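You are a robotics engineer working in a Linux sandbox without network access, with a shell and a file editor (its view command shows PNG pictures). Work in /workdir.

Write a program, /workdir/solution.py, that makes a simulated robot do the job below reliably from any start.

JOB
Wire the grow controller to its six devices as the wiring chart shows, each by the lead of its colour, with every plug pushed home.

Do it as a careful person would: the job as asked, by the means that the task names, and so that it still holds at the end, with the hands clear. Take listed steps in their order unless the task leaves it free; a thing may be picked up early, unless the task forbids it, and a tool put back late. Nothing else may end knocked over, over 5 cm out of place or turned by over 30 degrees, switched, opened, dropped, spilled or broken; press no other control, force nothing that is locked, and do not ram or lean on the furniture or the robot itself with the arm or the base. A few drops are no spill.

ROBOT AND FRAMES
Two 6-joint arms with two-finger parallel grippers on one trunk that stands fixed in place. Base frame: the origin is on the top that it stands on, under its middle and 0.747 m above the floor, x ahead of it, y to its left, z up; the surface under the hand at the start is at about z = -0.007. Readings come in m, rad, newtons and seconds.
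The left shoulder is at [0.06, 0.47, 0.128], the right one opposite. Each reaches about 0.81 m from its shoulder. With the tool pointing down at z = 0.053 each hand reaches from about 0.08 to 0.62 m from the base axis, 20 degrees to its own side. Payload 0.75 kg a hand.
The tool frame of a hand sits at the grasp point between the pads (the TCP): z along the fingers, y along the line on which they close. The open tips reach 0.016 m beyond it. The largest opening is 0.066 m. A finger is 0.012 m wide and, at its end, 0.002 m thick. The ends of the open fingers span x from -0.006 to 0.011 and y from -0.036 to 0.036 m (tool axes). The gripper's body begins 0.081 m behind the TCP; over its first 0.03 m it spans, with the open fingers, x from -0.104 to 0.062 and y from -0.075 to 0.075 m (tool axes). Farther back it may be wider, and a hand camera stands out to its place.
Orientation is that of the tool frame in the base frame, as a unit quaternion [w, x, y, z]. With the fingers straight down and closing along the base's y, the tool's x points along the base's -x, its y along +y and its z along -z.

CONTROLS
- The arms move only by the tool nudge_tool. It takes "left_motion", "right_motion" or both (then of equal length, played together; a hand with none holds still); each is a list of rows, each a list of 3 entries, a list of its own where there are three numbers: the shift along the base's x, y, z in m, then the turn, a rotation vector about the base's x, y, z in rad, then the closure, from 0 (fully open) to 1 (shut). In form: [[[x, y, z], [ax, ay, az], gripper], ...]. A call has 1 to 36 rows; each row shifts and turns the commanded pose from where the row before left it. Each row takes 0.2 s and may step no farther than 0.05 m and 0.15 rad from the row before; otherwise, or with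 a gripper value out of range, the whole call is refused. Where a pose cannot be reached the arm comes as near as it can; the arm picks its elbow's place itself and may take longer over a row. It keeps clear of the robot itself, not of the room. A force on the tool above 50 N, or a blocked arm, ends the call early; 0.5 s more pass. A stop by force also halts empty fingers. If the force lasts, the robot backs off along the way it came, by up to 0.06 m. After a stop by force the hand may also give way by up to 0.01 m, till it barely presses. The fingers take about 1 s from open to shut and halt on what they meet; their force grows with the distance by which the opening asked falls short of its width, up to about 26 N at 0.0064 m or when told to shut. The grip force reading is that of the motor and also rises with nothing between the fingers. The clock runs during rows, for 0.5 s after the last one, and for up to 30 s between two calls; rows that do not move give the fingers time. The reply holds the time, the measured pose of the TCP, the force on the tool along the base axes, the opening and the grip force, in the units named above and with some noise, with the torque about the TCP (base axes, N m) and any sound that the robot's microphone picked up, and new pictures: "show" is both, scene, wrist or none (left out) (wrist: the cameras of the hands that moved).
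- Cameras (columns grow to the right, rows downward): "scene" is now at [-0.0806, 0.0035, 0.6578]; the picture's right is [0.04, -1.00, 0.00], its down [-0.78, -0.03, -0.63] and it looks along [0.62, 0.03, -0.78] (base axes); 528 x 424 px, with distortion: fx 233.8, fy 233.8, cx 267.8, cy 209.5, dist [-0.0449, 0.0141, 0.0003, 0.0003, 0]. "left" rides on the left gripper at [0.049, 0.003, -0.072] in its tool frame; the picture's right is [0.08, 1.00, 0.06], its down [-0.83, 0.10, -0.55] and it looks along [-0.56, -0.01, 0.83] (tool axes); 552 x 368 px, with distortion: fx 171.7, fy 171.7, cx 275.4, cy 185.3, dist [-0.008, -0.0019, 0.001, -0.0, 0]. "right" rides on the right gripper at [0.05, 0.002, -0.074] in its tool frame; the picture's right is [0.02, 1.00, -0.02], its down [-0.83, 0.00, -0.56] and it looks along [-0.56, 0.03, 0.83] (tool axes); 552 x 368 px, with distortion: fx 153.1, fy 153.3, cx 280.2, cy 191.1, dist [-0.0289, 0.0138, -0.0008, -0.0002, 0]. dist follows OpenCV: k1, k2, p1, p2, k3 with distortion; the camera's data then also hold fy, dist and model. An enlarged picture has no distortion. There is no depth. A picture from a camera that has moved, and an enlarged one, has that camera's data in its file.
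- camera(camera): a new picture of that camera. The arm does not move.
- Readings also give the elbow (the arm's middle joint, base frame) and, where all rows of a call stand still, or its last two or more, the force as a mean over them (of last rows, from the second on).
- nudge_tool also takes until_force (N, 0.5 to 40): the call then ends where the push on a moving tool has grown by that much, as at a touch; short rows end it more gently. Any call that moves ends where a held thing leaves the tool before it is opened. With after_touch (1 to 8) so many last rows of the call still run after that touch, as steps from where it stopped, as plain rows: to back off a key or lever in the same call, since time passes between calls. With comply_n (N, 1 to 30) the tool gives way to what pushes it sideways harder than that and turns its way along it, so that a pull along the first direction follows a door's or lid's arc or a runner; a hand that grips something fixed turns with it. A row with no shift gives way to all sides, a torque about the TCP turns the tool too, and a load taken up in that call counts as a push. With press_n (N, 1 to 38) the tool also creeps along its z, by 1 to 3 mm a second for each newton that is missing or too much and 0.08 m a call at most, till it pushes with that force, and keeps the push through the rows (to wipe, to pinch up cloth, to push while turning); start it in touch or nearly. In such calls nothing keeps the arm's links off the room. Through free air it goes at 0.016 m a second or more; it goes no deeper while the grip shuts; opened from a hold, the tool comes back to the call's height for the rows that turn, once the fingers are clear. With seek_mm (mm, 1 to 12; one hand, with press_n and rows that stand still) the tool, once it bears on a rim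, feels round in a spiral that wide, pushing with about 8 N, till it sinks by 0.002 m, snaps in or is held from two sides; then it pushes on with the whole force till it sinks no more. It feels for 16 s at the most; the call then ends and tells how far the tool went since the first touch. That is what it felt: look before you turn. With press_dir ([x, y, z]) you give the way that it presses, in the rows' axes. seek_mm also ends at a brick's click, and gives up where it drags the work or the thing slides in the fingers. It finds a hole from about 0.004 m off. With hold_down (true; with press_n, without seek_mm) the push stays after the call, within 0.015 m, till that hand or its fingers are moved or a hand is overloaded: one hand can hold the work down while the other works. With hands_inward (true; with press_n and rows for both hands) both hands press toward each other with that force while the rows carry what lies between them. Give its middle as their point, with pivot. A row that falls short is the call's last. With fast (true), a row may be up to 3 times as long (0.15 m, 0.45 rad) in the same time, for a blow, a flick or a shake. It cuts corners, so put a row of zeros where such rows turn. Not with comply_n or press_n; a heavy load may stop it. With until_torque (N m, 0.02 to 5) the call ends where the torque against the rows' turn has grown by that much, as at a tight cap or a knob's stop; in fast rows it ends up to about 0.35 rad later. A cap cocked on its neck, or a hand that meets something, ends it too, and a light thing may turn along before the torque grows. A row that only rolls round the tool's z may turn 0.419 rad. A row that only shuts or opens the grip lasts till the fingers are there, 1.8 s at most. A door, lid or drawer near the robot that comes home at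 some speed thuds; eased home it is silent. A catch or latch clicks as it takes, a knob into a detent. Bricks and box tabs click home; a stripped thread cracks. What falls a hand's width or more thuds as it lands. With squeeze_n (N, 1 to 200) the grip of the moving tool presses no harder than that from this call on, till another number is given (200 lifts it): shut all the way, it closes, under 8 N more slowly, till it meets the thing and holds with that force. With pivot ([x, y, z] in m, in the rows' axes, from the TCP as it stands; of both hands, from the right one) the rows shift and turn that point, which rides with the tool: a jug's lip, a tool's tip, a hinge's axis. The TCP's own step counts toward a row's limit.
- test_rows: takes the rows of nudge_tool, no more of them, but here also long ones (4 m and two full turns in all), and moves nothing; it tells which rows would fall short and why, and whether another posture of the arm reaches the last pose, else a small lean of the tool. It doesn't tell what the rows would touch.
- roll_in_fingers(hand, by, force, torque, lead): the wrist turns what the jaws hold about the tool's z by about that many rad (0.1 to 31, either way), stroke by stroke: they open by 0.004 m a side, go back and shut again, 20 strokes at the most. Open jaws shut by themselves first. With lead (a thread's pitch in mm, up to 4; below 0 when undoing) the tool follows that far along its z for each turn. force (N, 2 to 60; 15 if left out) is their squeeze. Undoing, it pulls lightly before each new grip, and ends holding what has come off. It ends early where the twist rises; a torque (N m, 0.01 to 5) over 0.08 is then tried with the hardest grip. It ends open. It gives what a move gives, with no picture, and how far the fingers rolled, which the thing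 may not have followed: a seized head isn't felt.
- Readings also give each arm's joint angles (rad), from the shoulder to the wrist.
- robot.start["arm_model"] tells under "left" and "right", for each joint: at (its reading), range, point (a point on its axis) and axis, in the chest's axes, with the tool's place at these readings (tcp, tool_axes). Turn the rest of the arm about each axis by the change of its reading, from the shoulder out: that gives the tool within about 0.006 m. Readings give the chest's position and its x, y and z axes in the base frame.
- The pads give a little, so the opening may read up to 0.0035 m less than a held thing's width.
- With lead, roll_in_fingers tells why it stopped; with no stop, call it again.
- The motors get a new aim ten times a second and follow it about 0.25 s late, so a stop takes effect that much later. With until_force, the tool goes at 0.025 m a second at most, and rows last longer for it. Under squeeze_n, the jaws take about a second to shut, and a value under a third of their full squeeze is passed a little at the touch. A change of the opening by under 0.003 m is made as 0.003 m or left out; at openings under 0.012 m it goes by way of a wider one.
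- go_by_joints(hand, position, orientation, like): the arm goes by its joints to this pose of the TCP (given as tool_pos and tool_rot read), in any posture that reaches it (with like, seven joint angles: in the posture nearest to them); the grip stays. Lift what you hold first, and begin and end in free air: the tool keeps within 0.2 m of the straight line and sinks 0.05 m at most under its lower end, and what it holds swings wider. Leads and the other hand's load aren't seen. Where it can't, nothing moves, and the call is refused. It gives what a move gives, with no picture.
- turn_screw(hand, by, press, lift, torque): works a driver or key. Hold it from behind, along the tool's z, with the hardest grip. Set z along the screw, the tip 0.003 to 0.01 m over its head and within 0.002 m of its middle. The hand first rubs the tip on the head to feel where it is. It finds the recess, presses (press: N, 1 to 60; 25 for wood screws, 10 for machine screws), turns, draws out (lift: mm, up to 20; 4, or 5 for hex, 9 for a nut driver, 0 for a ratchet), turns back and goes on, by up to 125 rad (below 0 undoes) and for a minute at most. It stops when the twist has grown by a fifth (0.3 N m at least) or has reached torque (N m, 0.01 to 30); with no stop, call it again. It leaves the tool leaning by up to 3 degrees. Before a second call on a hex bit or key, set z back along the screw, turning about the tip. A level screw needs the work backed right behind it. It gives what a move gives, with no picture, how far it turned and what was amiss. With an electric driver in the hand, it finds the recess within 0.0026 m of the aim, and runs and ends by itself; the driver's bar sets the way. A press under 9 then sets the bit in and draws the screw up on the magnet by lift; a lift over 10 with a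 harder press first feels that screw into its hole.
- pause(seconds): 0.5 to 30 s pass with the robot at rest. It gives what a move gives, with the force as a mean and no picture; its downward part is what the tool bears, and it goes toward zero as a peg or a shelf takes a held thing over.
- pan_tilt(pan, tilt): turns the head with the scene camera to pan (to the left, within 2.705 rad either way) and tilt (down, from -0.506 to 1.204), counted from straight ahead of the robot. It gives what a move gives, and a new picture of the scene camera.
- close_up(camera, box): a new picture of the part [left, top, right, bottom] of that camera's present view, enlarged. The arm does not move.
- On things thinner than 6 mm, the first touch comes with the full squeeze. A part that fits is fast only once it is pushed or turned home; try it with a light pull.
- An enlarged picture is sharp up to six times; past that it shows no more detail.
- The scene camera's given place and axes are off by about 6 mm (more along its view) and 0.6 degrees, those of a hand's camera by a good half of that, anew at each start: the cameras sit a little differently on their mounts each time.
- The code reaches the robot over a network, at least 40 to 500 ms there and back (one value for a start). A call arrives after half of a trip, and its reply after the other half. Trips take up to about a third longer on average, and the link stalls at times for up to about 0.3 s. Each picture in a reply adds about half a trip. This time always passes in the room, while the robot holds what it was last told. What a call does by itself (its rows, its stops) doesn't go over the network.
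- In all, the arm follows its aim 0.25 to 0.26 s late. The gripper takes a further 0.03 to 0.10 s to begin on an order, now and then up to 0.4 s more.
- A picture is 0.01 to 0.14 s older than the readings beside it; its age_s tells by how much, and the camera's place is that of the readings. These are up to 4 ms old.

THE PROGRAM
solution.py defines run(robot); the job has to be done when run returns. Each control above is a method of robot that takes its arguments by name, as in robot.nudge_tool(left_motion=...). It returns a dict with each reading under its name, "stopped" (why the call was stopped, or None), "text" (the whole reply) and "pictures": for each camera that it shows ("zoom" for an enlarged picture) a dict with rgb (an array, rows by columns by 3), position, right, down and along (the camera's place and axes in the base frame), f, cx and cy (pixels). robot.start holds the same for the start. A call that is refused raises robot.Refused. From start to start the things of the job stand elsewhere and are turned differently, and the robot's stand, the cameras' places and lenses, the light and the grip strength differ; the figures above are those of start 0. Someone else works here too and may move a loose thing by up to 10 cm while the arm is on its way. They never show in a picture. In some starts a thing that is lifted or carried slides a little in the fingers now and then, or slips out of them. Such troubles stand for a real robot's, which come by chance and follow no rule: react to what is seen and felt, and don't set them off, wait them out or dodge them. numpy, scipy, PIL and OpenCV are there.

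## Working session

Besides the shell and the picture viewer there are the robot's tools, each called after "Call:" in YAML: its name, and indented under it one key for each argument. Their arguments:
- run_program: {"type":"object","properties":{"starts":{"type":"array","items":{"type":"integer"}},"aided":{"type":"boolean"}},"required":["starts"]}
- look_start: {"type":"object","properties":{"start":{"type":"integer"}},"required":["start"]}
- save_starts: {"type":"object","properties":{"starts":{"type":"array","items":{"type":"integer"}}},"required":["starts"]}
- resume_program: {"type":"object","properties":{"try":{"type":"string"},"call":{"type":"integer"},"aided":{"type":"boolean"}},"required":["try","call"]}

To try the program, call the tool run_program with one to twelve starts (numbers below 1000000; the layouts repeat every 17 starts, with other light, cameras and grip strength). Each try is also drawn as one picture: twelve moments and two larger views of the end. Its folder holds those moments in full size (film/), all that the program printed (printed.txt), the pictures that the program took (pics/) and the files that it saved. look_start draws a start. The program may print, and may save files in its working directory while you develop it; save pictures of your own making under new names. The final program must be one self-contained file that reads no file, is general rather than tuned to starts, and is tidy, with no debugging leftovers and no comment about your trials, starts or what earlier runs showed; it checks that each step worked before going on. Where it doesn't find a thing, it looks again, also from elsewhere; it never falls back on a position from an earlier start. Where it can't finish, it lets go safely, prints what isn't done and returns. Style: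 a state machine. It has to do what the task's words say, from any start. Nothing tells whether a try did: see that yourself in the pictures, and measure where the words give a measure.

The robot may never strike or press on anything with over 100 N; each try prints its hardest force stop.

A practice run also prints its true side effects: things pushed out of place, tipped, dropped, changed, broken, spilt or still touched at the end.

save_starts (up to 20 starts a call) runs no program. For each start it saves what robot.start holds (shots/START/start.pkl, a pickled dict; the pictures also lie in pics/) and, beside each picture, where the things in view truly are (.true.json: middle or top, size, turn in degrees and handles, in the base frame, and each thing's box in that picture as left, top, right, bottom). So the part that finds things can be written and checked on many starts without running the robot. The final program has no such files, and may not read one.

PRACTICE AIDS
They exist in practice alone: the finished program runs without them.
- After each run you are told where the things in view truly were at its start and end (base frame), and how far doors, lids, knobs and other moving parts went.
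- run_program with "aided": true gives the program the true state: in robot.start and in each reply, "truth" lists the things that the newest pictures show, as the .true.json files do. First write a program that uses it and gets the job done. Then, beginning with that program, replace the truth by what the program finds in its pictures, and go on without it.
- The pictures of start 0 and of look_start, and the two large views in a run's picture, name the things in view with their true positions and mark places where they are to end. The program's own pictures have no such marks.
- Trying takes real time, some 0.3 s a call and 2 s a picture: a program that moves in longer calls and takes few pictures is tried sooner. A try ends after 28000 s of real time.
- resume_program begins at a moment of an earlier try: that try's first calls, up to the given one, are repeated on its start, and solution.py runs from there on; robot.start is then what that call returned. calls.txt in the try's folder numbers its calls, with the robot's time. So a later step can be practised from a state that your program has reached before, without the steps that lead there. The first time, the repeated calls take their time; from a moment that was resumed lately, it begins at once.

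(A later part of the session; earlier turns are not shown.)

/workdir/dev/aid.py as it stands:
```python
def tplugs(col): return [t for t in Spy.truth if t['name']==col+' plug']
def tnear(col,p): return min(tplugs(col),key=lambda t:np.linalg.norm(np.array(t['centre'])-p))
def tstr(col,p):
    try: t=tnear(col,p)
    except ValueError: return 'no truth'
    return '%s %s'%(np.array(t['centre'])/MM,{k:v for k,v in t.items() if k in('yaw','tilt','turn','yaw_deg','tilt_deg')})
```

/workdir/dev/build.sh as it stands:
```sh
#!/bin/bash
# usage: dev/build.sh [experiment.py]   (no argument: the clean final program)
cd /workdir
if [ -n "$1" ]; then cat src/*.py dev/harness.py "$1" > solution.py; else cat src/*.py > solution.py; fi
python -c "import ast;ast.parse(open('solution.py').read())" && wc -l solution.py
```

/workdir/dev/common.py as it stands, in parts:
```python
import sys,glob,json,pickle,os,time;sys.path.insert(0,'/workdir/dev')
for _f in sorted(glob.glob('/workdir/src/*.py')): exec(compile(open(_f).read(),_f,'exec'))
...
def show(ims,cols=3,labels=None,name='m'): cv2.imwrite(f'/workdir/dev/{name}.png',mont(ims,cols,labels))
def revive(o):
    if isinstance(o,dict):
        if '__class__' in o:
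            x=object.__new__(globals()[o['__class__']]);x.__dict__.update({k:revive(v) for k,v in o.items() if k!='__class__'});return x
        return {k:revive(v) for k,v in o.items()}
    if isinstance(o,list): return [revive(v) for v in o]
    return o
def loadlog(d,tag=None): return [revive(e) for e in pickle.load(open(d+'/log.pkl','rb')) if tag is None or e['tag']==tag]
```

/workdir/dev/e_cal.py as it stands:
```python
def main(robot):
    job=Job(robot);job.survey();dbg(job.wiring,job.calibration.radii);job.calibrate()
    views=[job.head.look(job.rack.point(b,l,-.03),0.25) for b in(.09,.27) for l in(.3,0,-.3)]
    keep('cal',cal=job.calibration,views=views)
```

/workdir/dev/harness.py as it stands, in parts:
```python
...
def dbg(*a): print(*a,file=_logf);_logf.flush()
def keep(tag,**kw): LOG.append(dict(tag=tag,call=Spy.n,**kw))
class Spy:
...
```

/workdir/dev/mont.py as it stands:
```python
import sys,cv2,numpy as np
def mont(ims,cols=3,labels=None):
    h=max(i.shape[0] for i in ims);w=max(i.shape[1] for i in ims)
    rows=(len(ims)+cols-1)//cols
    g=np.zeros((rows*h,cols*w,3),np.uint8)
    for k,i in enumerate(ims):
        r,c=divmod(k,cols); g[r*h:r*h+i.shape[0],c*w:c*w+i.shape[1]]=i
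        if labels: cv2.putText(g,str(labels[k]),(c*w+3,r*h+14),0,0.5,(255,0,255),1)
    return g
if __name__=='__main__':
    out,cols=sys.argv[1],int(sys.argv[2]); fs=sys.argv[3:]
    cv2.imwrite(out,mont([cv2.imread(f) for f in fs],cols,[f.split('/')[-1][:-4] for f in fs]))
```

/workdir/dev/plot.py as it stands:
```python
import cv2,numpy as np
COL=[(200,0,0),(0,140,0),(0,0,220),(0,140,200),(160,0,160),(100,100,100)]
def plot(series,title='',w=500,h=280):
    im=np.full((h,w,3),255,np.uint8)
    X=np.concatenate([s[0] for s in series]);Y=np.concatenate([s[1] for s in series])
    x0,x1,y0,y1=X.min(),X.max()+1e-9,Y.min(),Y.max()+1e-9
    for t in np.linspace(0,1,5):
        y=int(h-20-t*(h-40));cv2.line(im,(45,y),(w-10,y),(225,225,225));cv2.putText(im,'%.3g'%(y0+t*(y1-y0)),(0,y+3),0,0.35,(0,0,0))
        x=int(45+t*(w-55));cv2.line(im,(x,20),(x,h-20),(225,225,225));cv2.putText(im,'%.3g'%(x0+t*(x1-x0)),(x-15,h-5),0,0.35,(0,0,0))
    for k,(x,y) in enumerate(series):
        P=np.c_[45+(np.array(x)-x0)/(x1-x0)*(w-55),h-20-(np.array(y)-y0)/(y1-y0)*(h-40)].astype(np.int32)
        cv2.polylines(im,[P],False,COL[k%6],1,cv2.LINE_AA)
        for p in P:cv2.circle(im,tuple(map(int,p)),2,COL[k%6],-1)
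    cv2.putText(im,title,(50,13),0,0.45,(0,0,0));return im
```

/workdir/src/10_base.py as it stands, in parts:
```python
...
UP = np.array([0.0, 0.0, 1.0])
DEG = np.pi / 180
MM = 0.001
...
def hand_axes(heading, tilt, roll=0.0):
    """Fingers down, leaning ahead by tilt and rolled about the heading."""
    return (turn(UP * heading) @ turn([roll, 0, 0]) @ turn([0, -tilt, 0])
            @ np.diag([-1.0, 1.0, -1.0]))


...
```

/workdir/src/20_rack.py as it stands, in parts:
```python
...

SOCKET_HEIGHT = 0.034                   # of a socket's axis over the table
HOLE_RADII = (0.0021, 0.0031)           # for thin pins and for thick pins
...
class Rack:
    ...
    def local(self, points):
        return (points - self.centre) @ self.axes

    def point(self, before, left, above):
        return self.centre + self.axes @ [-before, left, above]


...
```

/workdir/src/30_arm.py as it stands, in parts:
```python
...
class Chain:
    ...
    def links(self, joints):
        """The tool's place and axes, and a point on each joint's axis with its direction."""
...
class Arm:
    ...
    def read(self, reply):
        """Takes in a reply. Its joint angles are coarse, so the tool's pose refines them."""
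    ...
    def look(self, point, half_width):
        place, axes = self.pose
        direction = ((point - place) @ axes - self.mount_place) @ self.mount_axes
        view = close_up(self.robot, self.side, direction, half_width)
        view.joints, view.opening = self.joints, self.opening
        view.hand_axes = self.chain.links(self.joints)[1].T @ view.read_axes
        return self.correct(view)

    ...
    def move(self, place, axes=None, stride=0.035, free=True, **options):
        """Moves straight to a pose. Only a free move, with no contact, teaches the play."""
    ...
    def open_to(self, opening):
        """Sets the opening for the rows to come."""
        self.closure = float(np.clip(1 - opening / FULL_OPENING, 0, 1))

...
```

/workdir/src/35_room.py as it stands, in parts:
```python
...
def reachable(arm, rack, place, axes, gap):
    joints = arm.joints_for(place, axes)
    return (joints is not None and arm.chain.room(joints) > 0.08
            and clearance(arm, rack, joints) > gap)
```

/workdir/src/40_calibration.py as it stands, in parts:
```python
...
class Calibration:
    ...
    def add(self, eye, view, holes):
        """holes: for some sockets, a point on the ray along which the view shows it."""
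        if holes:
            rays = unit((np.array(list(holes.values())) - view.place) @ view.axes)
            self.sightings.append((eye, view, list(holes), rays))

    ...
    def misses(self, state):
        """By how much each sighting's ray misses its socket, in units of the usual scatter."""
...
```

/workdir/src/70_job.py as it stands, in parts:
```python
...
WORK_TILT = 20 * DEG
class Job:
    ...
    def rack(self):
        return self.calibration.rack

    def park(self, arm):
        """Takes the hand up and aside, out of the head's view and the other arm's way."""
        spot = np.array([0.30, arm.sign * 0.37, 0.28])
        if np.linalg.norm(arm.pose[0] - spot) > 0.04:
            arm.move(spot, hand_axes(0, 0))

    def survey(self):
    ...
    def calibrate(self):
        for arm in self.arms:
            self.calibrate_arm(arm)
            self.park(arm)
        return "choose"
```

View /workdir/dev/m.png

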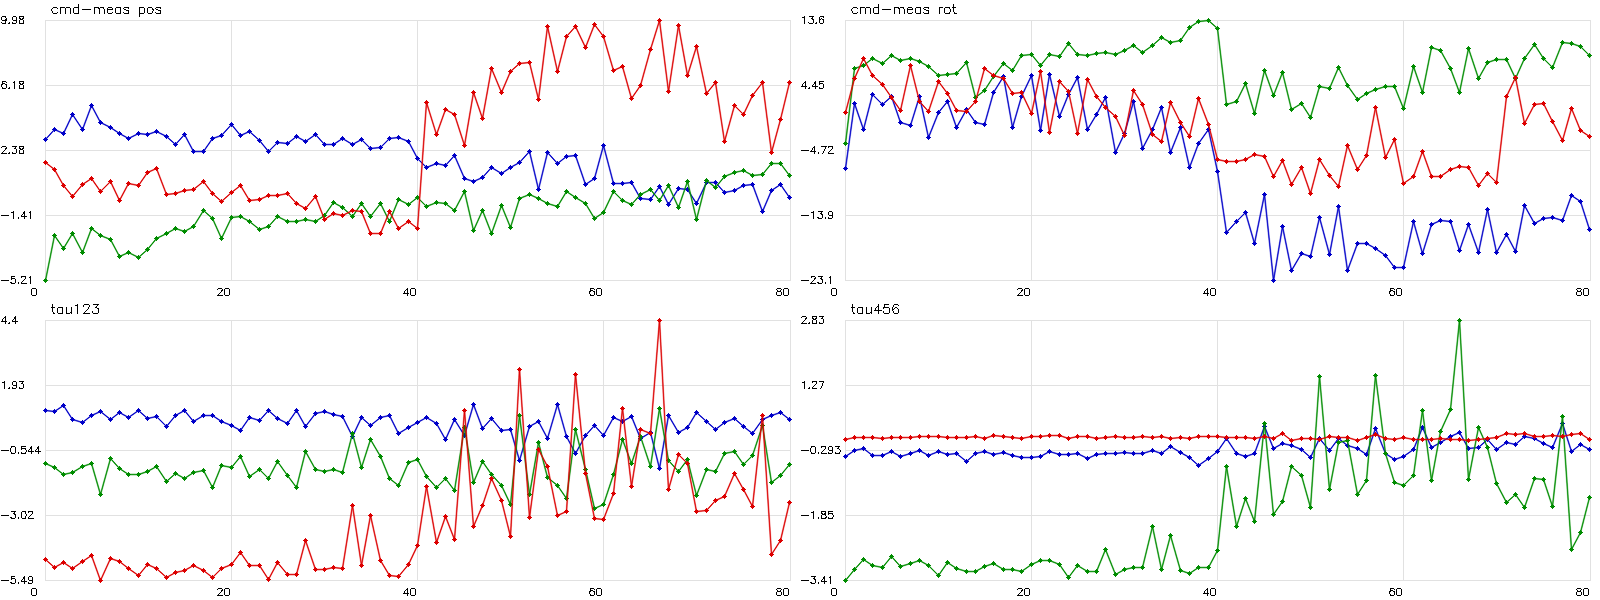

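```bash
cd /workdir
sed -i 's/^SOCKET_HEIGHT = 0.034 /SOCKET_HEIGHT = 0.038 /' src/20_rack.py
cat dev/aid.py > dev/e_cal.py; cat >> dev/e_cal.py <<'E'
def main(robot):
    job=Job(robot);job.survey();dbg(job.wiring,job.calibration.radii);job.calibrate();rack=job.rack
    views=[];T={}
    for l in(.3,0,-.3):
        views.append(job.head.look(rack.point(.14,l,-.03),0.25));T.update({tuple(t['centre']):t for t in Spy.truth})
    keep('cal',cal=job.calibration,views=views,truth=list(T.values()))
    for arm in job.arms:
        arm.open_to(.03);done=set()
        for t in T.values():
            c=np.array(t['centre']);ax=hand_axes((t['yaw']+90)*DEG,WORK_TILT);p=c+.05*UP
            if t['name'] not in done and (t['name'][:3] in('red','yel','whi'))==(arm.sign>0) and reachable(arm,rack,p,ax,.01) and rack.local(p)[0]<-.04:
                done.add(t['name']);arm.move(p+.04*UP,ax);arm.move(p,ax);keep('hover',view=arm.look(c,.6),truth=Spy.truth,aim=t,side=arm.side);arm.move(p+.04*UP,ax)
        job.park(arm)
E
dev/build.sh dev/e_cal.py
```

```text
893 solution.py
```

Call:
run_program:
  starts: [18,19,20,21,22,23,25,28,29,30,31,32]
  aided: true

```text
start 18: the program ran to its end; ended at 141 s after 76 calls; force stops 0; side effects: none; picture: runs/013_start18/film.png
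truly, at the start (base frame, m): red lead middle [0.139, 0.223, 0.002]; red plug middle [0.239, 0.204, 0.006], turned -110.0 degrees; red plug middle [0.196, 0.141, 0.006], turned -154.0 degrees; blue lead middle [0.189, -0.027, 0.002]; blue plug middle [0.306, -0.025, 0.006], turned -101.0 degrees; blue plug middle [0.248, -0.108, 0.006], turned -120.0 degrees; yellow lead middle [0.232, 0.342, 0.002]; yellow plug middle [0.324, 0.274, 0.006], turned -131.0 degrees; yellow plug middle [0.246, 0.252, 0.006], turned -159.0 degrees; black lead middle [0.195, -0.259, 0.002]; black plug middle [0.305, -0.244, 0.006], turned -90.0 degrees; black plug middle [0.276, -0.302, 0.006], turned -95.0 degrees; white lead middle [0.16, 0.054, 0.002]; white plug middle [0.249, 0.104, 0.006], turned -72.0 degrees; white plug middle [0.263, 0.058, 0.006], turned -74.0 degrees; green lead middle [0.173, -0.136, 0.003]
truly, at the end (base frame, m): red lead middle [0.139, 0.223, 0.002]; red plug middle [0.239, 0.204, 0.006], turned -110.0 degrees; red plug middle [0.196, 0.141, 0.006], turned -154.0 degrees; blue lead middle [0.189, -0.027, 0.002]; blue plug middle [0.306, -0.025, 0.006], turned -101.0 degrees; blue plug middle [0.248, -0.108, 0.006], turned -120.0 degrees; yellow lead middle [0.232, 0.342, 0.002]; yellow plug middle [0.324, 0.274, 0.006], turned -131.0 degrees; yellow plug middle [0.246, 0.252, 0.006], turned -159.0 degrees; black lead middle [0.195, -0.259, 0.002]; black plug middle [0.305, -0.244, 0.006], turned -90.0 degrees; black plug middle [0.276, -0.302, 0.006], turned -95.0 degrees; white lead middle [0.16, 0.054, 0.002]; white plug middle [0.249, 0.104, 0.006], turned -72.0 degrees; white plug middle [0.263, 0.058, 0.006], turned -74.0 degrees; green lead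 middle [0.173, -0.136, 0.003]

start 19: the program ran to its end; ended at 131 s after 74 calls; force stops 0; side effects: none; picture: runs/013_start19/film.png
truly, at the start (base frame, m): red lead middle [0.19, 0.185, -0.002]; red plug middle [0.292, 0.164, 0.002], turned -125.0 degrees; red plug middle [0.271, 0.148, 0.002], turned -90.0 degrees; blue lead middle [0.215, 0.029, -0.002]; blue plug middle [0.322, 0.005, 0.002], turned -114.0 degrees; blue plug middle [0.28, -0.042, 0.002], turned -120.0 degrees; yellow lead middle [0.167, 0.284, -0.002]; yellow plug middle [0.269, 0.336, 0.002], turned -71.0 degrees; yellow plug middle [0.257, 0.256, 0.002], turned -77.0 degrees; black lead middle [0.136, -0.188, -0.002]; black plug middle [0.236, -0.179, 0.002], turned -97.0 degrees; black plug middle [0.229, -0.226, 0.002], turned -98.0 degrees; white lead middle [0.215, 0.085, -0.001]; white plug middle [0.325, 0.116, 0.002], turned -62.0 degrees; white plug middle [0.285, 0.108, 0.002], turned -73.0 degrees; green lead middle [0.196, -0.156, -0.001]
truly, at the end (base frame, m): red lead middle [0.19, 0.185, -0.002]; red plug middle [0.292, 0.164, 0.002], turned -125.0 degrees; red plug middle [0.271, 0.148, 0.002], turned -90.0 degrees; blue lead middle [0.215, 0.029, -0.002]; blue plug middle [0.322, 0.005, 0.002], turned -114.0 degrees; blue plug middle [0.28, -0.042, 0.002], turned -120.0 degrees; yellow lead middle [0.167, 0.284, -0.002]; yellow plug middle [0.269, 0.336, 0.002], turned -71.0 degrees; yellow plug middle [0.257, 0.256, 0.002], turned -77.0 degrees; black lead middle [0.136, -0.188, -0.002]; black plug middle [0.236, -0.179, 0.002], turned -97.0 degrees; black plug middle [0.229, -0.226, 0.002], turned -98.0 degrees; white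 lead middle [0.215, 0.085, -0.001]; white plug middle [0.325, 0.116, 0.002], turned -62.0 degrees; white plug middle [0.285, 0.108, 0.002], turned -73.0 degrees; green lead middle [0.196, -0.156, -0.001]

start 20: the program ran to its end; ended at 105 s after 68 calls; force stops 0; side effects: none; picture: runs/013_start20/film.png
truly, at the start (base frame, m): red lead middle [0.225, 0.113, 0.003]; red plug middle [0.326, 0.109, 0.006], turned -105.0 degrees; red plug middle [0.311, 0.062, 0.006], turned -107.0 degrees; blue lead middle [0.218, -0.123, 0.002]; blue plug middle [0.321, -0.122, 0.006], turned -104.0 degrees; blue plug middle [0.307, -0.147, 0.006], turned -84.0 degrees; yellow lead middle [0.341, 0.244, 0.002]; yellow plug middle [0.345, 0.162, 0.006], turned -179.0 degrees; yellow plug middle [0.364, 0.141, 0.006], turned -163.0 degrees; black lead middle [0.165, -0.27, 0.003]; black plug middle [0.268, -0.311, 0.006], turned -122.0 degrees; black plug middle [0.216, -0.344, 0.006], turned -118.0 degrees; white lead middle [0.18, 0.066, 0.003]; white plug middle [0.269, 0.029, 0.006], turned -129.0 degrees; white plug middle [0.248, -0.016, 0.006], turned -127.0 degrees; green lead middle [0.186, -0.21, 0.002]
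truly, at the end (base frame, m): red lead middle [0.225, 0.113, 0.003]; red plug middle [0.326, 0.109, 0.006], turned -105.0 degrees; red plug middle [0.311, 0.062, 0.006], turned -107.0 degrees; blue lead middle [0.218, -0.123, 0.002]; blue plug middle [0.321, -0.122, 0.006], turned -104.0 degrees; blue plug middle [0.307, -0.147, 0.006], turned -84.0 degrees; yellow lead middle [0.341, 0.244, 0.002]; yellow plug middle [0.345, 0.162, 0.006], turned -179.0 degrees; yellow plug middle [0.364, 0.141, 0.006], turned -163.0 degrees; black lead middle [0.165, -0.27, 0.003]; black plug middle [0.268, -0.311, 0.006], turned -122.0 degrees; black plug middle [0.216, -0.344, 0.006], turned -118.0 degrees; white lead middle [0.18, 0.066, 0.003]; white plug middle [0.269, 0.029, 0.006], turned -129.0 degrees; white plug middle [0.248, -0.016, 0.006], turned -127.0 degrees; green lead middle [0.186, -0.21, 0.002]

start 21: the program ran to its end; ended at 101 s after 74 calls; force stops 0; side effects: none; picture: runs/013_start21/film.png
truly, at the start (base frame, m): red lead middle [0.163, 0.157, -0.004]; red plug middle [0.252, 0.193, 0.0], turned -93.0 degrees; red plug middle [0.264, 0.105, 0.0], turned -111.0 degrees; blue lead middle [0.098, 0.055, -0.004]; blue plug middle [0.189, 0.014, 0.0], turned -128.0 degrees; blue plug middle [0.16, -0.024, 0.0], turned -128.0 degrees; yellow lead middle [0.182, 0.309, -0.004]; yellow plug middle [0.29, 0.287, 0.0], turned -103.0 degrees; yellow plug middle [0.229, 0.22, 0.0], turned -132.0 degrees; black lead middle [0.068, -0.279, -0.004]; black plug middle [0.153, -0.225, 0.0], turned -74.0 degrees; black plug middle [0.172, -0.292, 0.0], turned -86.0 degrees; white lead middle [0.095, 0.086, -0.002]; white plug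 middle [0.204, 0.114, 0.0], turned -86.0 degrees; white plug middle [0.165, 0.1, 0.003], turned -44.0 degrees; green lead middle [0.104, -0.153, -0.004]
truly, at the end (base frame, m): red lead middle [0.163, 0.157, -0.004]; red plug middle [0.252, 0.193, 0.0], turned -93.0 degrees; red plug middle [0.264, 0.105, 0.0], turned -111.0 degrees; blue lead middle [0.098, 0.055, -0.004]; blue plug middle [0.189, 0.014, 0.0], turned -128.0 degrees; blue plug middle [0.16, -0.024, 0.0], turned -128.0 degrees; yellow lead middle [0.182, 0.309, -0.004]; yellow plug middle [0.29, 0.287, 0.0], turned -103.0 degrees; yellow plug middle [0.229, 0.22, 0.0], turned -132.0 degrees; black lead middle [0.068, -0.279, -0.004]; black plug middle [0.153, -0.225, 0.0], turned -74.0 degrees; black plug middle [0.172, -0.292, 0.0], turned -86.0 degrees; white lead middle [0.095, 0.086, -0.002]; white plug middle [0.204, 0.114, 0.0], turned -86.0 degrees; white plug middle [0.165, 0.1, 0.003], turned -44.0 degrees; green lead middle [0.104, -0.153, -0.004]

start 22: the program ran to its end; ended at 125 s after 72 calls; force stops 0; side effects: none; picture: runs/013_start22/film.png
truly, at the start (base frame, m): red lead middle [0.23, 0.027, -0.004]; red plug middle [0.281, 0.118, -0.002], turned -42.0 degrees; red plug middle [0.323, 0.07, -0.002], turned -52.0 degrees; blue lead middle [0.217, -0.089, -0.006]; blue plug middle [0.332, -0.063, -0.002], turned -86.0 degrees; blue plug middle [0.275, -0.18, -0.002], turned -138.0 degrees; yellow lead middle [0.294, 0.233, -0.006]; yellow plug middle [0.346, 0.169, -0.002], turned -169.0 degrees; yellow plug middle [0.324, 0.126, -0.002], turned -154.0 degrees; black lead middle [0.134, -0.246, -0.006]; black plug middle [0.231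, -0.299, -0.002], turned -146.0 degrees; black plug middle [0.177, -0.322, -0.002], turned -140.0 degrees; white lead middle [0.254, -0.003, -0.006]; white plug middle [0.359, 0.003, -0.002], turned -116.0 degrees; white plug middle [0.339, -0.04, -0.002], turned -116.0 degrees; green lead middle [0.157, -0.173, -0.006]
truly, at the end (base frame, m): red lead middle [0.23, 0.027, -0.004]; red plug middle [0.281, 0.118, -0.002], turned -42.0 degrees; red plug middle [0.323, 0.07, -0.002], turned -52.0 degrees; blue lead middle [0.217, -0.089, -0.006]; blue plug middle [0.332, -0.063, -0.002], turned -86.0 degrees; blue plug middle [0.275, -0.18, -0.002], turned -138.0 degrees; yellow lead middle [0.294, 0.233, -0.006]; yellow plug middle [0.346, 0.169, -0.002], turned -169.0 degrees; yellow plug middle [0.324, 0.126, -0.002], turned -154.0 degrees; black lead middle [0.134, -0.246, -0.006]; black plug middle [0.231, -0.299, -0.002], turned -146.0 degrees; black plug middle [0.177, -0.322, -0.002], turned -140.0 degrees; white lead middle [0.254, -0.003, -0.006]; white plug middle [0.359, 0.003, -0.002], turned -116.0 degrees; white plug middle [0.339, -0.04, -0.002], turned -116.0 degrees; green lead middle [0.157, -0.173, -0.006]

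start 23: the program ran to its end; ended at 97 s after 74 calls; force stops 0; side effects: none; picture: runs/013_start23/film.png
truly, at the start (base frame, m): red lead middle [0.056, 0.152, 0.004]; red plug middle [0.164, 0.166, 0.007], turned -86.0 degrees; red plug middle [0.135, 0.092, 0.007], turned -106.0 degrees; blue lead middle [0.084, -0.085, 0.003]; blue plug middle [0.173, -0.073, 0.007], turned -104.0 degrees; blue plug middle [0.189, -0.097, 0.007], turned -83.0 degrees; yellow lead middle [0.184, 0.315, 0.004]; yellow plug middle [0.269, 0.288, 0.007], turned -88.0 degrees; yellow plug middle [0.283, 0.312, 0.007], turned -105.0 degrees; black lead middle [0.079, -0.285, 0.003]; black plug middle [0.151, -0.235, 0.007], turned -87.0 degrees; black plug middle [0.195, -0.304, 0.007], turned -91.0 degrees; white lead middle [0.134, 0.099, 0.003]; white plug middle [0.257, 0.088, 0.007], turned -109.0 degrees; white plug middle [0.188, 0.024, 0.007], turned -112.0 degrees; green lead middle [0.119, -0.231, 0.004]
truly, at the end (base frame, m): red lead middle [0.056, 0.152, 0.004]; red plug middle [0.164, 0.166, 0.007], turned -86.0 degrees; red plug middle [0.135, 0.092, 0.007], turned -106.0 degrees; blue lead middle [0.084, -0.085, 0.003]; blue plug middle [0.173, -0.073, 0.007], turned -104.0 degrees; blue plug middle [0.189, -0.097, 0.007], turned -83.0 degrees; yellow lead middle [0.184, 0.315, 0.004]; yellow plug middle [0.269, 0.288, 0.007], turned -88.0 degrees; yellow plug middle [0.283, 0.312, 0.007], turned -105.0 degrees; black lead middle [0.079, -0.285, 0.003]; black plug middle [0.151, -0.235, 0.007], turned -87.0 degrees; black plug middle [0.195, -0.304, 0.007], turned -91.0 degrees; white lead middle [0.134, 0.099, 0.003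]; white plug middle [0.257, 0.088, 0.007], turned -109.0 degrees; white plug middle [0.188, 0.024, 0.007], turned -112.0 degrees; green lead middle [0.119, -0.231, 0.004]

start 25: the program ran to its end; ended at 101 s after 72 calls; force stops 0; side effects: none; picture: runs/013_start25/film.png
truly, at the start (base frame, m): red lead middle [0.317, 0.277, -0.005]; red plug middle [0.424, 0.222, -0.003], turned -140.0 degrees; red plug middle [0.332, 0.183, -0.003], turned -132.0 degrees; blue lead middle [0.271, 0.024, -0.007]; blue plug middle [0.36, -0.023, -0.003], turned -132.0 degrees; blue plug middle [0.329, -0.059, -0.003], turned -132.0 degrees; yellow lead middle [0.289, 0.302, -0.007]; yellow plug middle [0.393, 0.332, -0.003], turned -95.0 degrees; yellow plug middle [0.375, 0.235, -0.003], turned -106.0 degrees; black lead middle [0.201, -0.256, -0.007]; black plug middle [0.28, -0.229, -0.003], turned -93.0 degrees; black plug middle [0.31, -0.246, -0.003], turned -80.0 degrees; white lead middle [0.263, 0.146, -0.007]; white plug middle [0.334, 0.068, -0.003], turned -150.0 degrees; white plug middle [0.309, 0.065, -0.003], turned -134.0 degrees; green lead middle [0.136, -0.039, -0.007]
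truly, at the end (base frame, m): red lead middle [0.317, 0.277, -0.005]; red plug middle [0.424, 0.222, -0.003], turned -140.0 degrees; red plug middle [0.332, 0.183, -0.003], turned -132.0 degrees; blue lead middle [0.271, 0.024, -0.007]; blue plug middle [0.36, -0.023, -0.003], turned -132.0 degrees; blue plug middle [0.329, -0.059, -0.003], turned -132.0 degrees; yellow lead middle [0.289, 0.302, -0.007]; yellow plug middle [0.393, 0.332, -0.003], turned -95.0 degrees; yellow plug middle [0.375, 0.235, -0.003], turned -106.0 degrees; black lead middle [0.201, -0.256, -0.007]; black plug middle [0.28, -0.229, -0.003], turned -93.0 degrees; black plug middle [0.31, -0.246, -0.003], turned -80.0 degrees; white lead middle [0.263, 0.146, -0.007]; white plug middle [0.334, 0.068, -0.003], turned -150.0 degrees; white plug middle [0.309, 0.065, -0.003], turned -134.0 degrees; green lead middle [0.136, -0.039, -0.007]

start 28: the program ran to its end; ended at 119 s after 72 calls; force stops 0; side effects: none; picture: runs/013_start28/film.png
truly, at the start (base frame, m): red lead middle [0.181, 0.212, -0.005]; red plug middle [0.281, 0.225, -0.001], turned -96.0 degrees; red plug middle [0.276, 0.178, -0.001], turned -96.0 degrees; blue lead middle [0.185, -0.049, -0.005]; blue plug middle [0.273, 0.012, -0.001], turned -65.0 degrees; blue plug middle [0.273, -0.032, -0.001], turned -59.0 degrees; yellow lead middle [0.112, 0.278, -0.005]; yellow plug middle [0.177, 0.357, -0.001], turned -60.0 degrees; yellow plug middle [0.219, 0.289, -0.001], turned -59.0 degrees; black lead middle [0.114, -0.156, -0.004]; black plug middle [0.192, -0.066, -0.001], turned -76.0 degrees; black plug middle [0.217, -0.217, -0.001], turned -89.0 degrees; white lead middle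 [0.194, 0.118, -0.005]; white plug middle [0.275, 0.133, -0.001], turned -106.0 degrees; white plug middle [0.304, 0.12, -0.001], turned -73.0 degrees; green lead middle [0.245, -0.148, -0.004]
truly, at the end (base frame, m): red lead middle [0.181, 0.212, -0.005]; red plug middle [0.281, 0.225, -0.001], turned -96.0 degrees; red plug middle [0.276, 0.178, -0.001], turned -96.0 degrees; blue lead middle [0.185, -0.049, -0.005]; blue plug middle [0.273, 0.012, -0.001], turned -65.0 degrees; blue plug middle [0.273, -0.032, -0.001], turned -59.0 degrees; yellow lead middle [0.112, 0.278, -0.005]; yellow plug middle [0.177, 0.357, -0.001], turned -60.0 degrees; yellow plug middle [0.219, 0.289, -0.001], turned -59.0 degrees; black lead middle [0.114, -0.156, -0.004]; black plug middle [0.192, -0.066, -0.001], turned -76.0 degrees; black plug middle [0.217, -0.217, -0.001], turned -89.0 degrees; white lead middle [0.194, 0.118, -0.005]; white plug middle [0.275, 0.133, -0.001], turned -106.0 degrees; white plug middle [0.304, 0.12, -0.001], turned -73.0 degrees; green lead middle [0.245, -0.148, -0.004]

start 29: the program ran to its end; ended at 108 s after 72 calls; force stops 0; side effects: none; picture: runs/013_start29/film.png
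truly, at the start (base frame, m): red lead middle [0.233, 0.055, 0.001]; red plug middle [0.336, 0.073, 0.004], turned -94.0 degrees; red plug middle [0.322, 0.014, 0.004], turned -109.0 degrees; blue lead middle [0.119, -0.069, -0.001]; blue plug middle [0.221, -0.095, 0.004], turned -119.0 degrees; blue plug middle [0.194, -0.124, 0.004], turned -106.0 degrees; yellow lead middle [0.194, 0.233, -0.001]; yellow plug middle [0.296, 0.214, 0.004], turned -92.0 degrees; yellow plug middle [0.23, 0.133, 0.004], turned -175.0 degrees; black lead middle [0.104, -0.281, 0.002]; black plug middle [0.199, -0.315, 0.004], turned -120.0 degrees; black plug middle [0.171, -0.353, 0.004], turned -122.0 degrees; white lead middle [0.218, -0.006, 0.001]; white plug middle [0.32, -0.045, 0.004], turned -119.0 degrees; white plug middle [0.288, -0.061, 0.004], turned -107.0 degrees; green lead middle [0.101, -0.256, 0.0]
truly, at the end (base frame, m): red lead middle [0.233, 0.055, 0.001]; red plug middle [0.336, 0.073, 0.004], turned -94.0 degrees; red plug middle [0.322, 0.014, 0.004], turned -109.0 degrees; blue lead middle [0.119, -0.069, -0.001]; blue plug middle [0.221, -0.095, 0.004], turned -119.0 degrees; blue plug middle [0.194, -0.124, 0.004], turned -106.0 degrees; yellow lead middle [0.194, 0.233, -0.001]; yellow plug middle [0.296, 0.214, 0.004], turned -92.0 degrees; yellow plug middle [0.23, 0.133, 0.004], turned -175.0 degrees; black lead middle [0.104, -0.281, 0.002]; black plug middle [0.199, -0.315, 0.004], turned -120.0 degrees; black plug middle [0.171, -0.353, 0.004], turned -122.0 degrees; white lead middle [0.218, -0.006, 0.001]; white plug middle [0.32, -0.045, 0.004], turned -119.0 degrees; white plug middle [0.288, -0.061, 0.004], turned -107.0 degrees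; green lead middle [0.101, -0.256, 0.0]

start 30: the program ran to its end; ended at 110 s after 74 calls; force stops 0; side effects: none; picture: runs/013_start30/film.png
truly, at the start (base frame, m): red lead middle [0.141, 0.175, -0.001]; red plug middle [0.238, 0.203, 0.003], turned -88.0 degrees; red plug middle [0.24, 0.155, 0.003], turned -88.0 degrees; blue lead middle [0.181, -0.025, 0.001]; blue plug middle [0.286, -0.015, 0.003], turned -84.0 degrees; blue plug middle [0.264, -0.081, 0.003], turned -110.0 degrees; yellow lead middle [0.04, 0.191, -0.001]; yellow plug middle [0.073, 0.28, 0.003], turned -40.0 degrees; yellow plug middle [0.144, 0.238, 0.003], turned -64.0 degrees; black lead middle [0.134, -0.204, -0.001]; black plug middle [0.238, -0.233, 0.003], turned -103.0 degrees; black plug middle [0.203, -0.261, 0.003], turned -116.0 degrees; white lead middle [0.159, 0.013, -0.001]; white plug middle [0.226, 0.069, 0.003], turned -64.0 degrees; white plug middle [0.253, 0.071, 0.003], turned -44.0 degrees; green lead middle [0.21, -0.162, -0.001]
truly, at the end (base frame, m): red lead middle [0.141, 0.175, -0.001]; red plug middle [0.238, 0.203, 0.003], turned -88.0 degrees; red plug middle [0.24, 0.155, 0.003], turned -88.0 degrees; blue lead middle [0.181, -0.025, 0.001]; blue plug middle [0.286, -0.015, 0.003], turned -84.0 degrees; blue plug middle [0.264, -0.081, 0.003], turned -110.0 degrees; yellow lead middle [0.04, 0.191, -0.001]; yellow plug middle [0.073, 0.28, 0.003], turned -40.0 degrees; yellow plug middle [0.144, 0.238, 0.003], turned -64.0 degrees; black lead middle [0.134, -0.204, -0.001]; black plug middle [0.238, -0.233, 0.003], turned -103.0 degrees; black plug middle [0.203, -0.261, 0.003], turned -116.0 degrees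; white lead middle [0.159, 0.013, -0.001]; white plug middle [0.226, 0.069, 0.003], turned -64.0 degrees; white plug middle [0.253, 0.071, 0.003], turned -44.0 degrees; green lead middle [0.21, -0.162, -0.001]

start 31: the program ran to its end; ended at 101 s after 70 calls; force stops 0; side effects: none; picture: runs/013_start31/film.png
truly, at the start (base frame, m): red lead middle [0.161, 0.188, 0.002]; red plug middle [0.252, 0.176, 0.005], turned -113.0 degrees; red plug middle [0.257, 0.15, 0.004], turned -100.0 degrees; blue lead middle [0.214, -0.03, 0.0]; blue plug middle [0.301, 0.001, 0.004], turned -84.0 degrees; blue plug middle [0.317, -0.02, 0.004], turned -77.0 degrees; yellow lead middle [0.152, 0.211, 0.003]; yellow plug middle [0.176, 0.304, 0.004], turned -34.0 degrees; yellow plug middle [0.271, 0.242, 0.004], turned -69.0 degrees; black lead middle [0.274, -0.234, 0.0]; black plug middle [0.341, -0.157, 0.004], turned -63.0 degrees; black plug middle [0.388, -0.253, 0.004], turned -89.0 degrees; white lead middle [0.23, 0.079, 0.0]; white plug middle [0.323, 0.115, 0.004], turned -85.0 degrees; white plug middle [0.332, 0.069, 0.004], turned -83.0 degrees; green lead middle [0.197, -0.127, 0.0]
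truly, at the end (base frame, m): red lead middle [0.161, 0.188, 0.002]; red plug middle [0.252, 0.176, 0.005], turned -113.0 degrees; red plug middle [0.257, 0.15, 0.004], turned -100.0 degrees; blue lead middle [0.214, -0.03, 0.0]; blue plug middle [0.301, 0.001, 0.004], turned -84.0 degrees; blue plug middle [0.317, -0.02, 0.004], turned -77.0 degrees; yellow lead middle [0.152, 0.211, 0.003]; yellow plug middle [0.176, 0.304, 0.004], turned -34.0 degrees; yellow plug middle [0.271, 0.242, 0.004], turned -69.0 degrees; black lead middle [0.274, -0.234, 0.0]; black plug middle [0.341, -0.157, 0.004], turned -63.0 degrees; black plug middle [0.388, -0.253, 0.004], turned -89.0 degrees; white lead middle [0.23, 0.079, 0.0]; white plug middle [0.323, 0.115, 0.004], turned -85.0 degrees; white plug middle [0.332, 0.069, 0.004], turned -83.0 degrees; green lead middle [0.197, -0.127, 0.0]

start 32: the program ran to its end; ended at 110 s after 74 calls; force stops 0; side effects: none; picture: runs/013_start32/film.png
truly, at the start (base frame, m): red lead middle [0.213, 0.128, 0.001]; red plug middle [0.32, 0.157, 0.005], turned -91.0 degrees; red plug middle [0.294, 0.061, 0.005], turned -111.0 degrees; blue lead middle [0.113, -0.156, 0.004]; blue plug middle [0.167, -0.061, 0.005], turned -39.0 degrees; blue plug middle [0.212, -0.145, 0.005], turned -47.0 degrees; yellow lead middle [0.226, 0.297, 0.001]; yellow plug middle [0.326, 0.256, 0.005], turned -123.0 degrees; yellow plug middle [0.277, 0.216, 0.005], turned -128.0 degrees; black lead middle [0.129, -0.273, 0.001]; black plug middle [0.223, -0.287, 0.005], turned -109.0 degrees; black plug middle [0.218, -0.313, 0.005], turned -108.0 degrees; white lead middle [0.212, 0.037, 0.001]; white plug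 middle [0.311, -0.016, 0.005], turned -136.0 degrees; white plug middle [0.263, -0.034, 0.005], turned -124.0 degrees; green lead middle [0.158, -0.184, 0.006]
truly, at the end (base frame, m): red lead middle [0.213, 0.128, 0.001]; red plug middle [0.32, 0.157, 0.005], turned -91.0 degrees; red plug middle [0.294, 0.061, 0.005], turned -111.0 degrees; blue lead middle [0.113, -0.156, 0.004]; blue plug middle [0.167, -0.061, 0.005], turned -39.0 degrees; blue plug middle [0.212, -0.145, 0.005], turned -47.0 degrees; yellow lead middle [0.226, 0.297, 0.001]; yellow plug middle [0.326, 0.256, 0.005], turned -123.0 degrees; yellow plug middle [0.277, 0.216, 0.005], turned -128.0 degrees; black lead middle [0.129, -0.273, 0.001]; black plug middle [0.223, -0.287, 0.005], turned -109.0 degrees; black plug middle [0.218, -0.313, 0.005], turned -108.0 degrees; white lead middle [0.212, 0.037, 0.001]; white plug middle [0.311, -0.016, 0.005], turned -136.0 degrees; white plug middle [0.263, -0.034, 0.005], turned -124.0 degrees; green lead middle [0.158, -0.184, 0.006]
```

```bash
cd /workdir; cat > /tmp/a.py <<'E'
import sys;sys.path.insert(0,'dev')
from common import *
np.set_printoptions(precision=1,suppress=True,linewidth=220)
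D={}
for d in sorted(glob.glob('runs/013_start*')):
    s=int(d.split('start')[1]);L=loadlog(d);c=[e for e in L if e['tag']=='cal'][0];cal=c['cal'];m=np.linalg.norm(cal.misses(cal.state),axis=1)
    z=np.median([t['foot_top_z'][0] for t in c['truth']]);sz={t['name'][:3]:t['size'] for t in c['truth']}
    print(s,len(m),'med %.2f max %.1f'%(np.median(m),m.max()),'h %.1f pitch %.1f'%((cal.rack.centre[2]-z)/MM,cal.rack.pitch/MM),'dx',cal.rack.shape[5::3]/MM,'dz',cal.rack.shape[7::3]/MM,[int(sz[k][2]/MM+.5) for k in('red','blu','yel','bla','whi')],[int(sz[k][0]/MM+.5) for k in('red','whi')])
    for arm in cal.eyes[1:]:
        M=[e for e in L if e['tag']=='move' and e['side']==arm.side];T=[]
        for e in M:
            p,R,pts,axs=arm.chain.links(e['q']);coms=[(1,(pts[1]+pts[2])/2,1.2),(2,(pts[2]+pts[4])/2,0.8),(4,p-0.13*R[:,2],1.2)]
            T.append([sum(axs[j]@np.cross(c-pts[j],[0,0,-9.81*m]) for k,c,m in coms if k>=j) for j in range(6)])
        D[s,arm.side]=(np.array([e['q'] for e in M]),np.array([e['cmd']-e['q'] for e in M]),np.array([e['sense'] for e in M]),np.array(T))
pickle.dump(D,open('/tmp/lag.pkl','wb'))
for j in range(6):
    P=[];Rr=[]
    for k,(Q,Ld,S,T) in D.items():
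        ok=S[:,j]!=0;s=S[ok,j];t=T[ok,j];X=np.c_[s*0+1,s] if j in(0,5) else np.c_[t,s,s*abs(t)] if j in(1,2) else np.c_[t,s]
        b=np.linalg.lstsq(X,1000*Ld[ok,j],rcond=None)[0];P.append(b);Rr.append(np.std(X@b-1000*Ld[ok,j]))
    print(j,'coef',np.median(P,0),'sd',np.std(P,0),'res %.1f'%np.mean(Rr),'tau',T[:,j].min().round(1),T[:,j].max().round(1))
from plot import plot
ims=[]
for k in list(D)[:24:6]:
    Q,Ld,S,T=D[k]
    for j in(1,2,4):
        ser=[]
        for sg in(1,-1):
            i=np.flatnonzero(S[:,j]==sg);i=i[np.argsort(T[i,j])];ser.append((T[i,j],1000*Ld[i,j]))
        ims.append(plot(ser,'%s j%d'%(k,j),500,220))
show(ims,3)
E
python /tmp/a.py
```

```text
Traceback (most recent call last):
  File "/tmp/a.py", line 6, in <module>
    s=int(d.split('start')[1]);L=loadlog(d);c=[e for e in L if e['tag']=='cal'][0];cal=c['cal'];m=np.linalg.norm(cal.misses(cal.state),axis=1)
                                                                                                                 ~~~~~~~~~~^^^^^^^^^^^
  File "/workdir/src/40_calibration.py", line 104, in misses
    place, axes = eye.camera_pose(view, errors[eye])
                                        ~~~~~~^^^^^
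KeyError: <common.Head object at 0x7f821ecb0050>
```

View /workdir/dev/m.png

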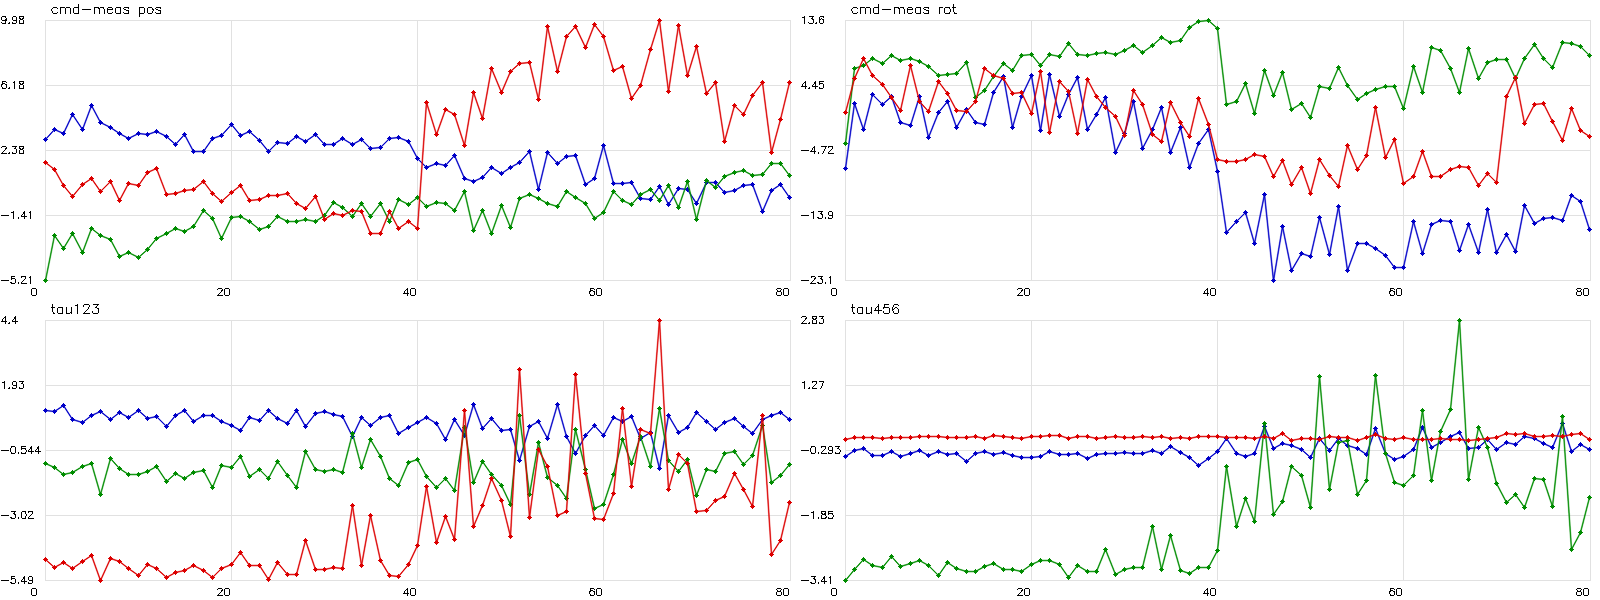

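```bash
cd /workdir; python - <<'E'
s=open('dev/common.py').read()
s=s.replace("if k!='__class__'});return x","""if k!='__class__'})
            if o['__class__']=='Calibration': x.sightings=[([y for y in x.eyes if getattr(y,'side',0)==getattr(e,'side',0)][0],*r) for e,*r in x.sightings]
            return x""")
s=s.replace("import sys,glob,json,pickle,os,time;","import sys,glob,json,pickle,os,time;os.system('rm -f /workdir/dev/m.png');")
open('dev/common.py','w').write(s)
E
python /tmp/a.py
```

```text
18 56 med 0.47 max 2.7 h 40.0 pitch 31.1 dx [-0.  -0.3 -0.3  0.3  0.1 -0.7] dz [ 0.6 -0.   0.6 -0.8 -1.6  0. ] [44, 44, 44, 44, 48] [14, 14]
19 65 med 0.72 max 2.4 h 39.9 pitch 32.0 dx [-0.6 -0.6  0.3  0.7  0.  -0.1] dz [ 1.   0.8 -0.3 -0.9 -0.3 -0.2] [45, 45, 45, 45, 50] [14, 14]
20 59 med 0.34 max 1.2 h 41.2 pitch 30.3 dx [-0.2 -0.2 -0.   0.3 -1.  -0.1] dz [ 0.7 -1.1  0.4 -0.5 -0.3 -0.2] [43, 43, 43, 43, 47] [13, 13]
21 64 med 1.12 max 9.9 h 35.7 pitch 29.8 dx [ 0.  -1.   0.2  0.1 -0.4  0. ] dz [-0.6 -1.   0.2 -0.2 -1.4  0.2] [42, 42, 42, 42, 46] [13, 13]
22 58 med 0.32 max 1.1 h 40.5 pitch 30.4 dx [ 0.3 -0.9  0.   0.1 -1.1 -0.1] dz [-0.4 -0.3  0.1 -0.1  0.1  0.2] [43, 43, 43, 43, 47] [13, 13]
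23 65 med 0.37 max 1.2 h 39.9 pitch 31.6 dx [ 0.2 -0.   0.4  0.4 -0.1  0. ] dz [-0.2 -0.4 -0.5 -0.5 -0.1 -0.1] [45, 45, 45, 45, 49] [14, 14]
25 60 med 0.26 max 0.6 h 41.6 pitch 31.9 dx [-0.1 -0.3 -0.   0.1 -0.3 -0.2] dz [-0.   0.3 -0.1 -0.   0.5  0.5] [45, 45, 45, 45, 50] [14, 14]
28 60 med 0.33 max 1.9 h 38.7 pitch 30.3 dx [ 0.4 -0.7  0.6  0.1 -1.  -0.2] dz [-0.5 -0.5 -0.6 -0.2  0.1  0.4] [43, 43, 43, 43, 47] [13, 13]
29 61 med 0.35 max 2.0 h 41.6 pitch 31.1 dx [ 0.1 -0.6 -0.3  0.3 -0.5 -0.1] dz [-0.  -0.1  0.6 -0.5 -0.2 -0.1] [44, 44, 44, 44, 49] [14, 14]
30 65 med 0.51 max 1.7 h 39.3 pitch 31.9 dx [ 0.  -0.  -0.4  0.2  0.1  0.3] dz [-0.2 -0.2  0.3 -0.3 -0.3 -0.5] [45, 45, 45, 45, 50] [14, 14]
31 67 med 0.36 max 0.8 h 37.9 pitch 30.1 dx [ 0.1 -1.   0.1 -0.  -1.3 -0.4] dz [-0.2 -0.4 -0.1 -0.   0.4  0.7] [43, 43, 43, 43, 47] [13, 13]
32 66 med 0.74 max 2.4 h 38.7 pitch 29.5 dx [ 0.5 -0.7  0.7 -0.2 -1.3 -0. ] dz [-0.4 -1.1 -0.5 -0.1 -0.3 -0.1] [42, 42, 42, 42, 46] [13, 13]
0 coef [-0.8  0.2] sd [3.7 1.8] res 5.1 tau 0.0 0.0
1 coef [ 0.7 16.4  0. ] sd [1.1 5.6 1. ] res 8.0 tau 2.2 9.3
2 coef [ -2.1 -17.6   6.1] sd [ 0.9 39.5  9. ] res 12.0 tau 3.6 4.9
3 coef [18.3 -0.5] sd [19.   2.8] res 8.1 tau -0.0 0.4
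4 coef [4. 5.] sd [28.6  1.5] res 9.5 tau -0.2 0.3
5 coef [ 1.9 -0.1] sd [6.  2.4] res 8.6 tau 0.0 0.0
```

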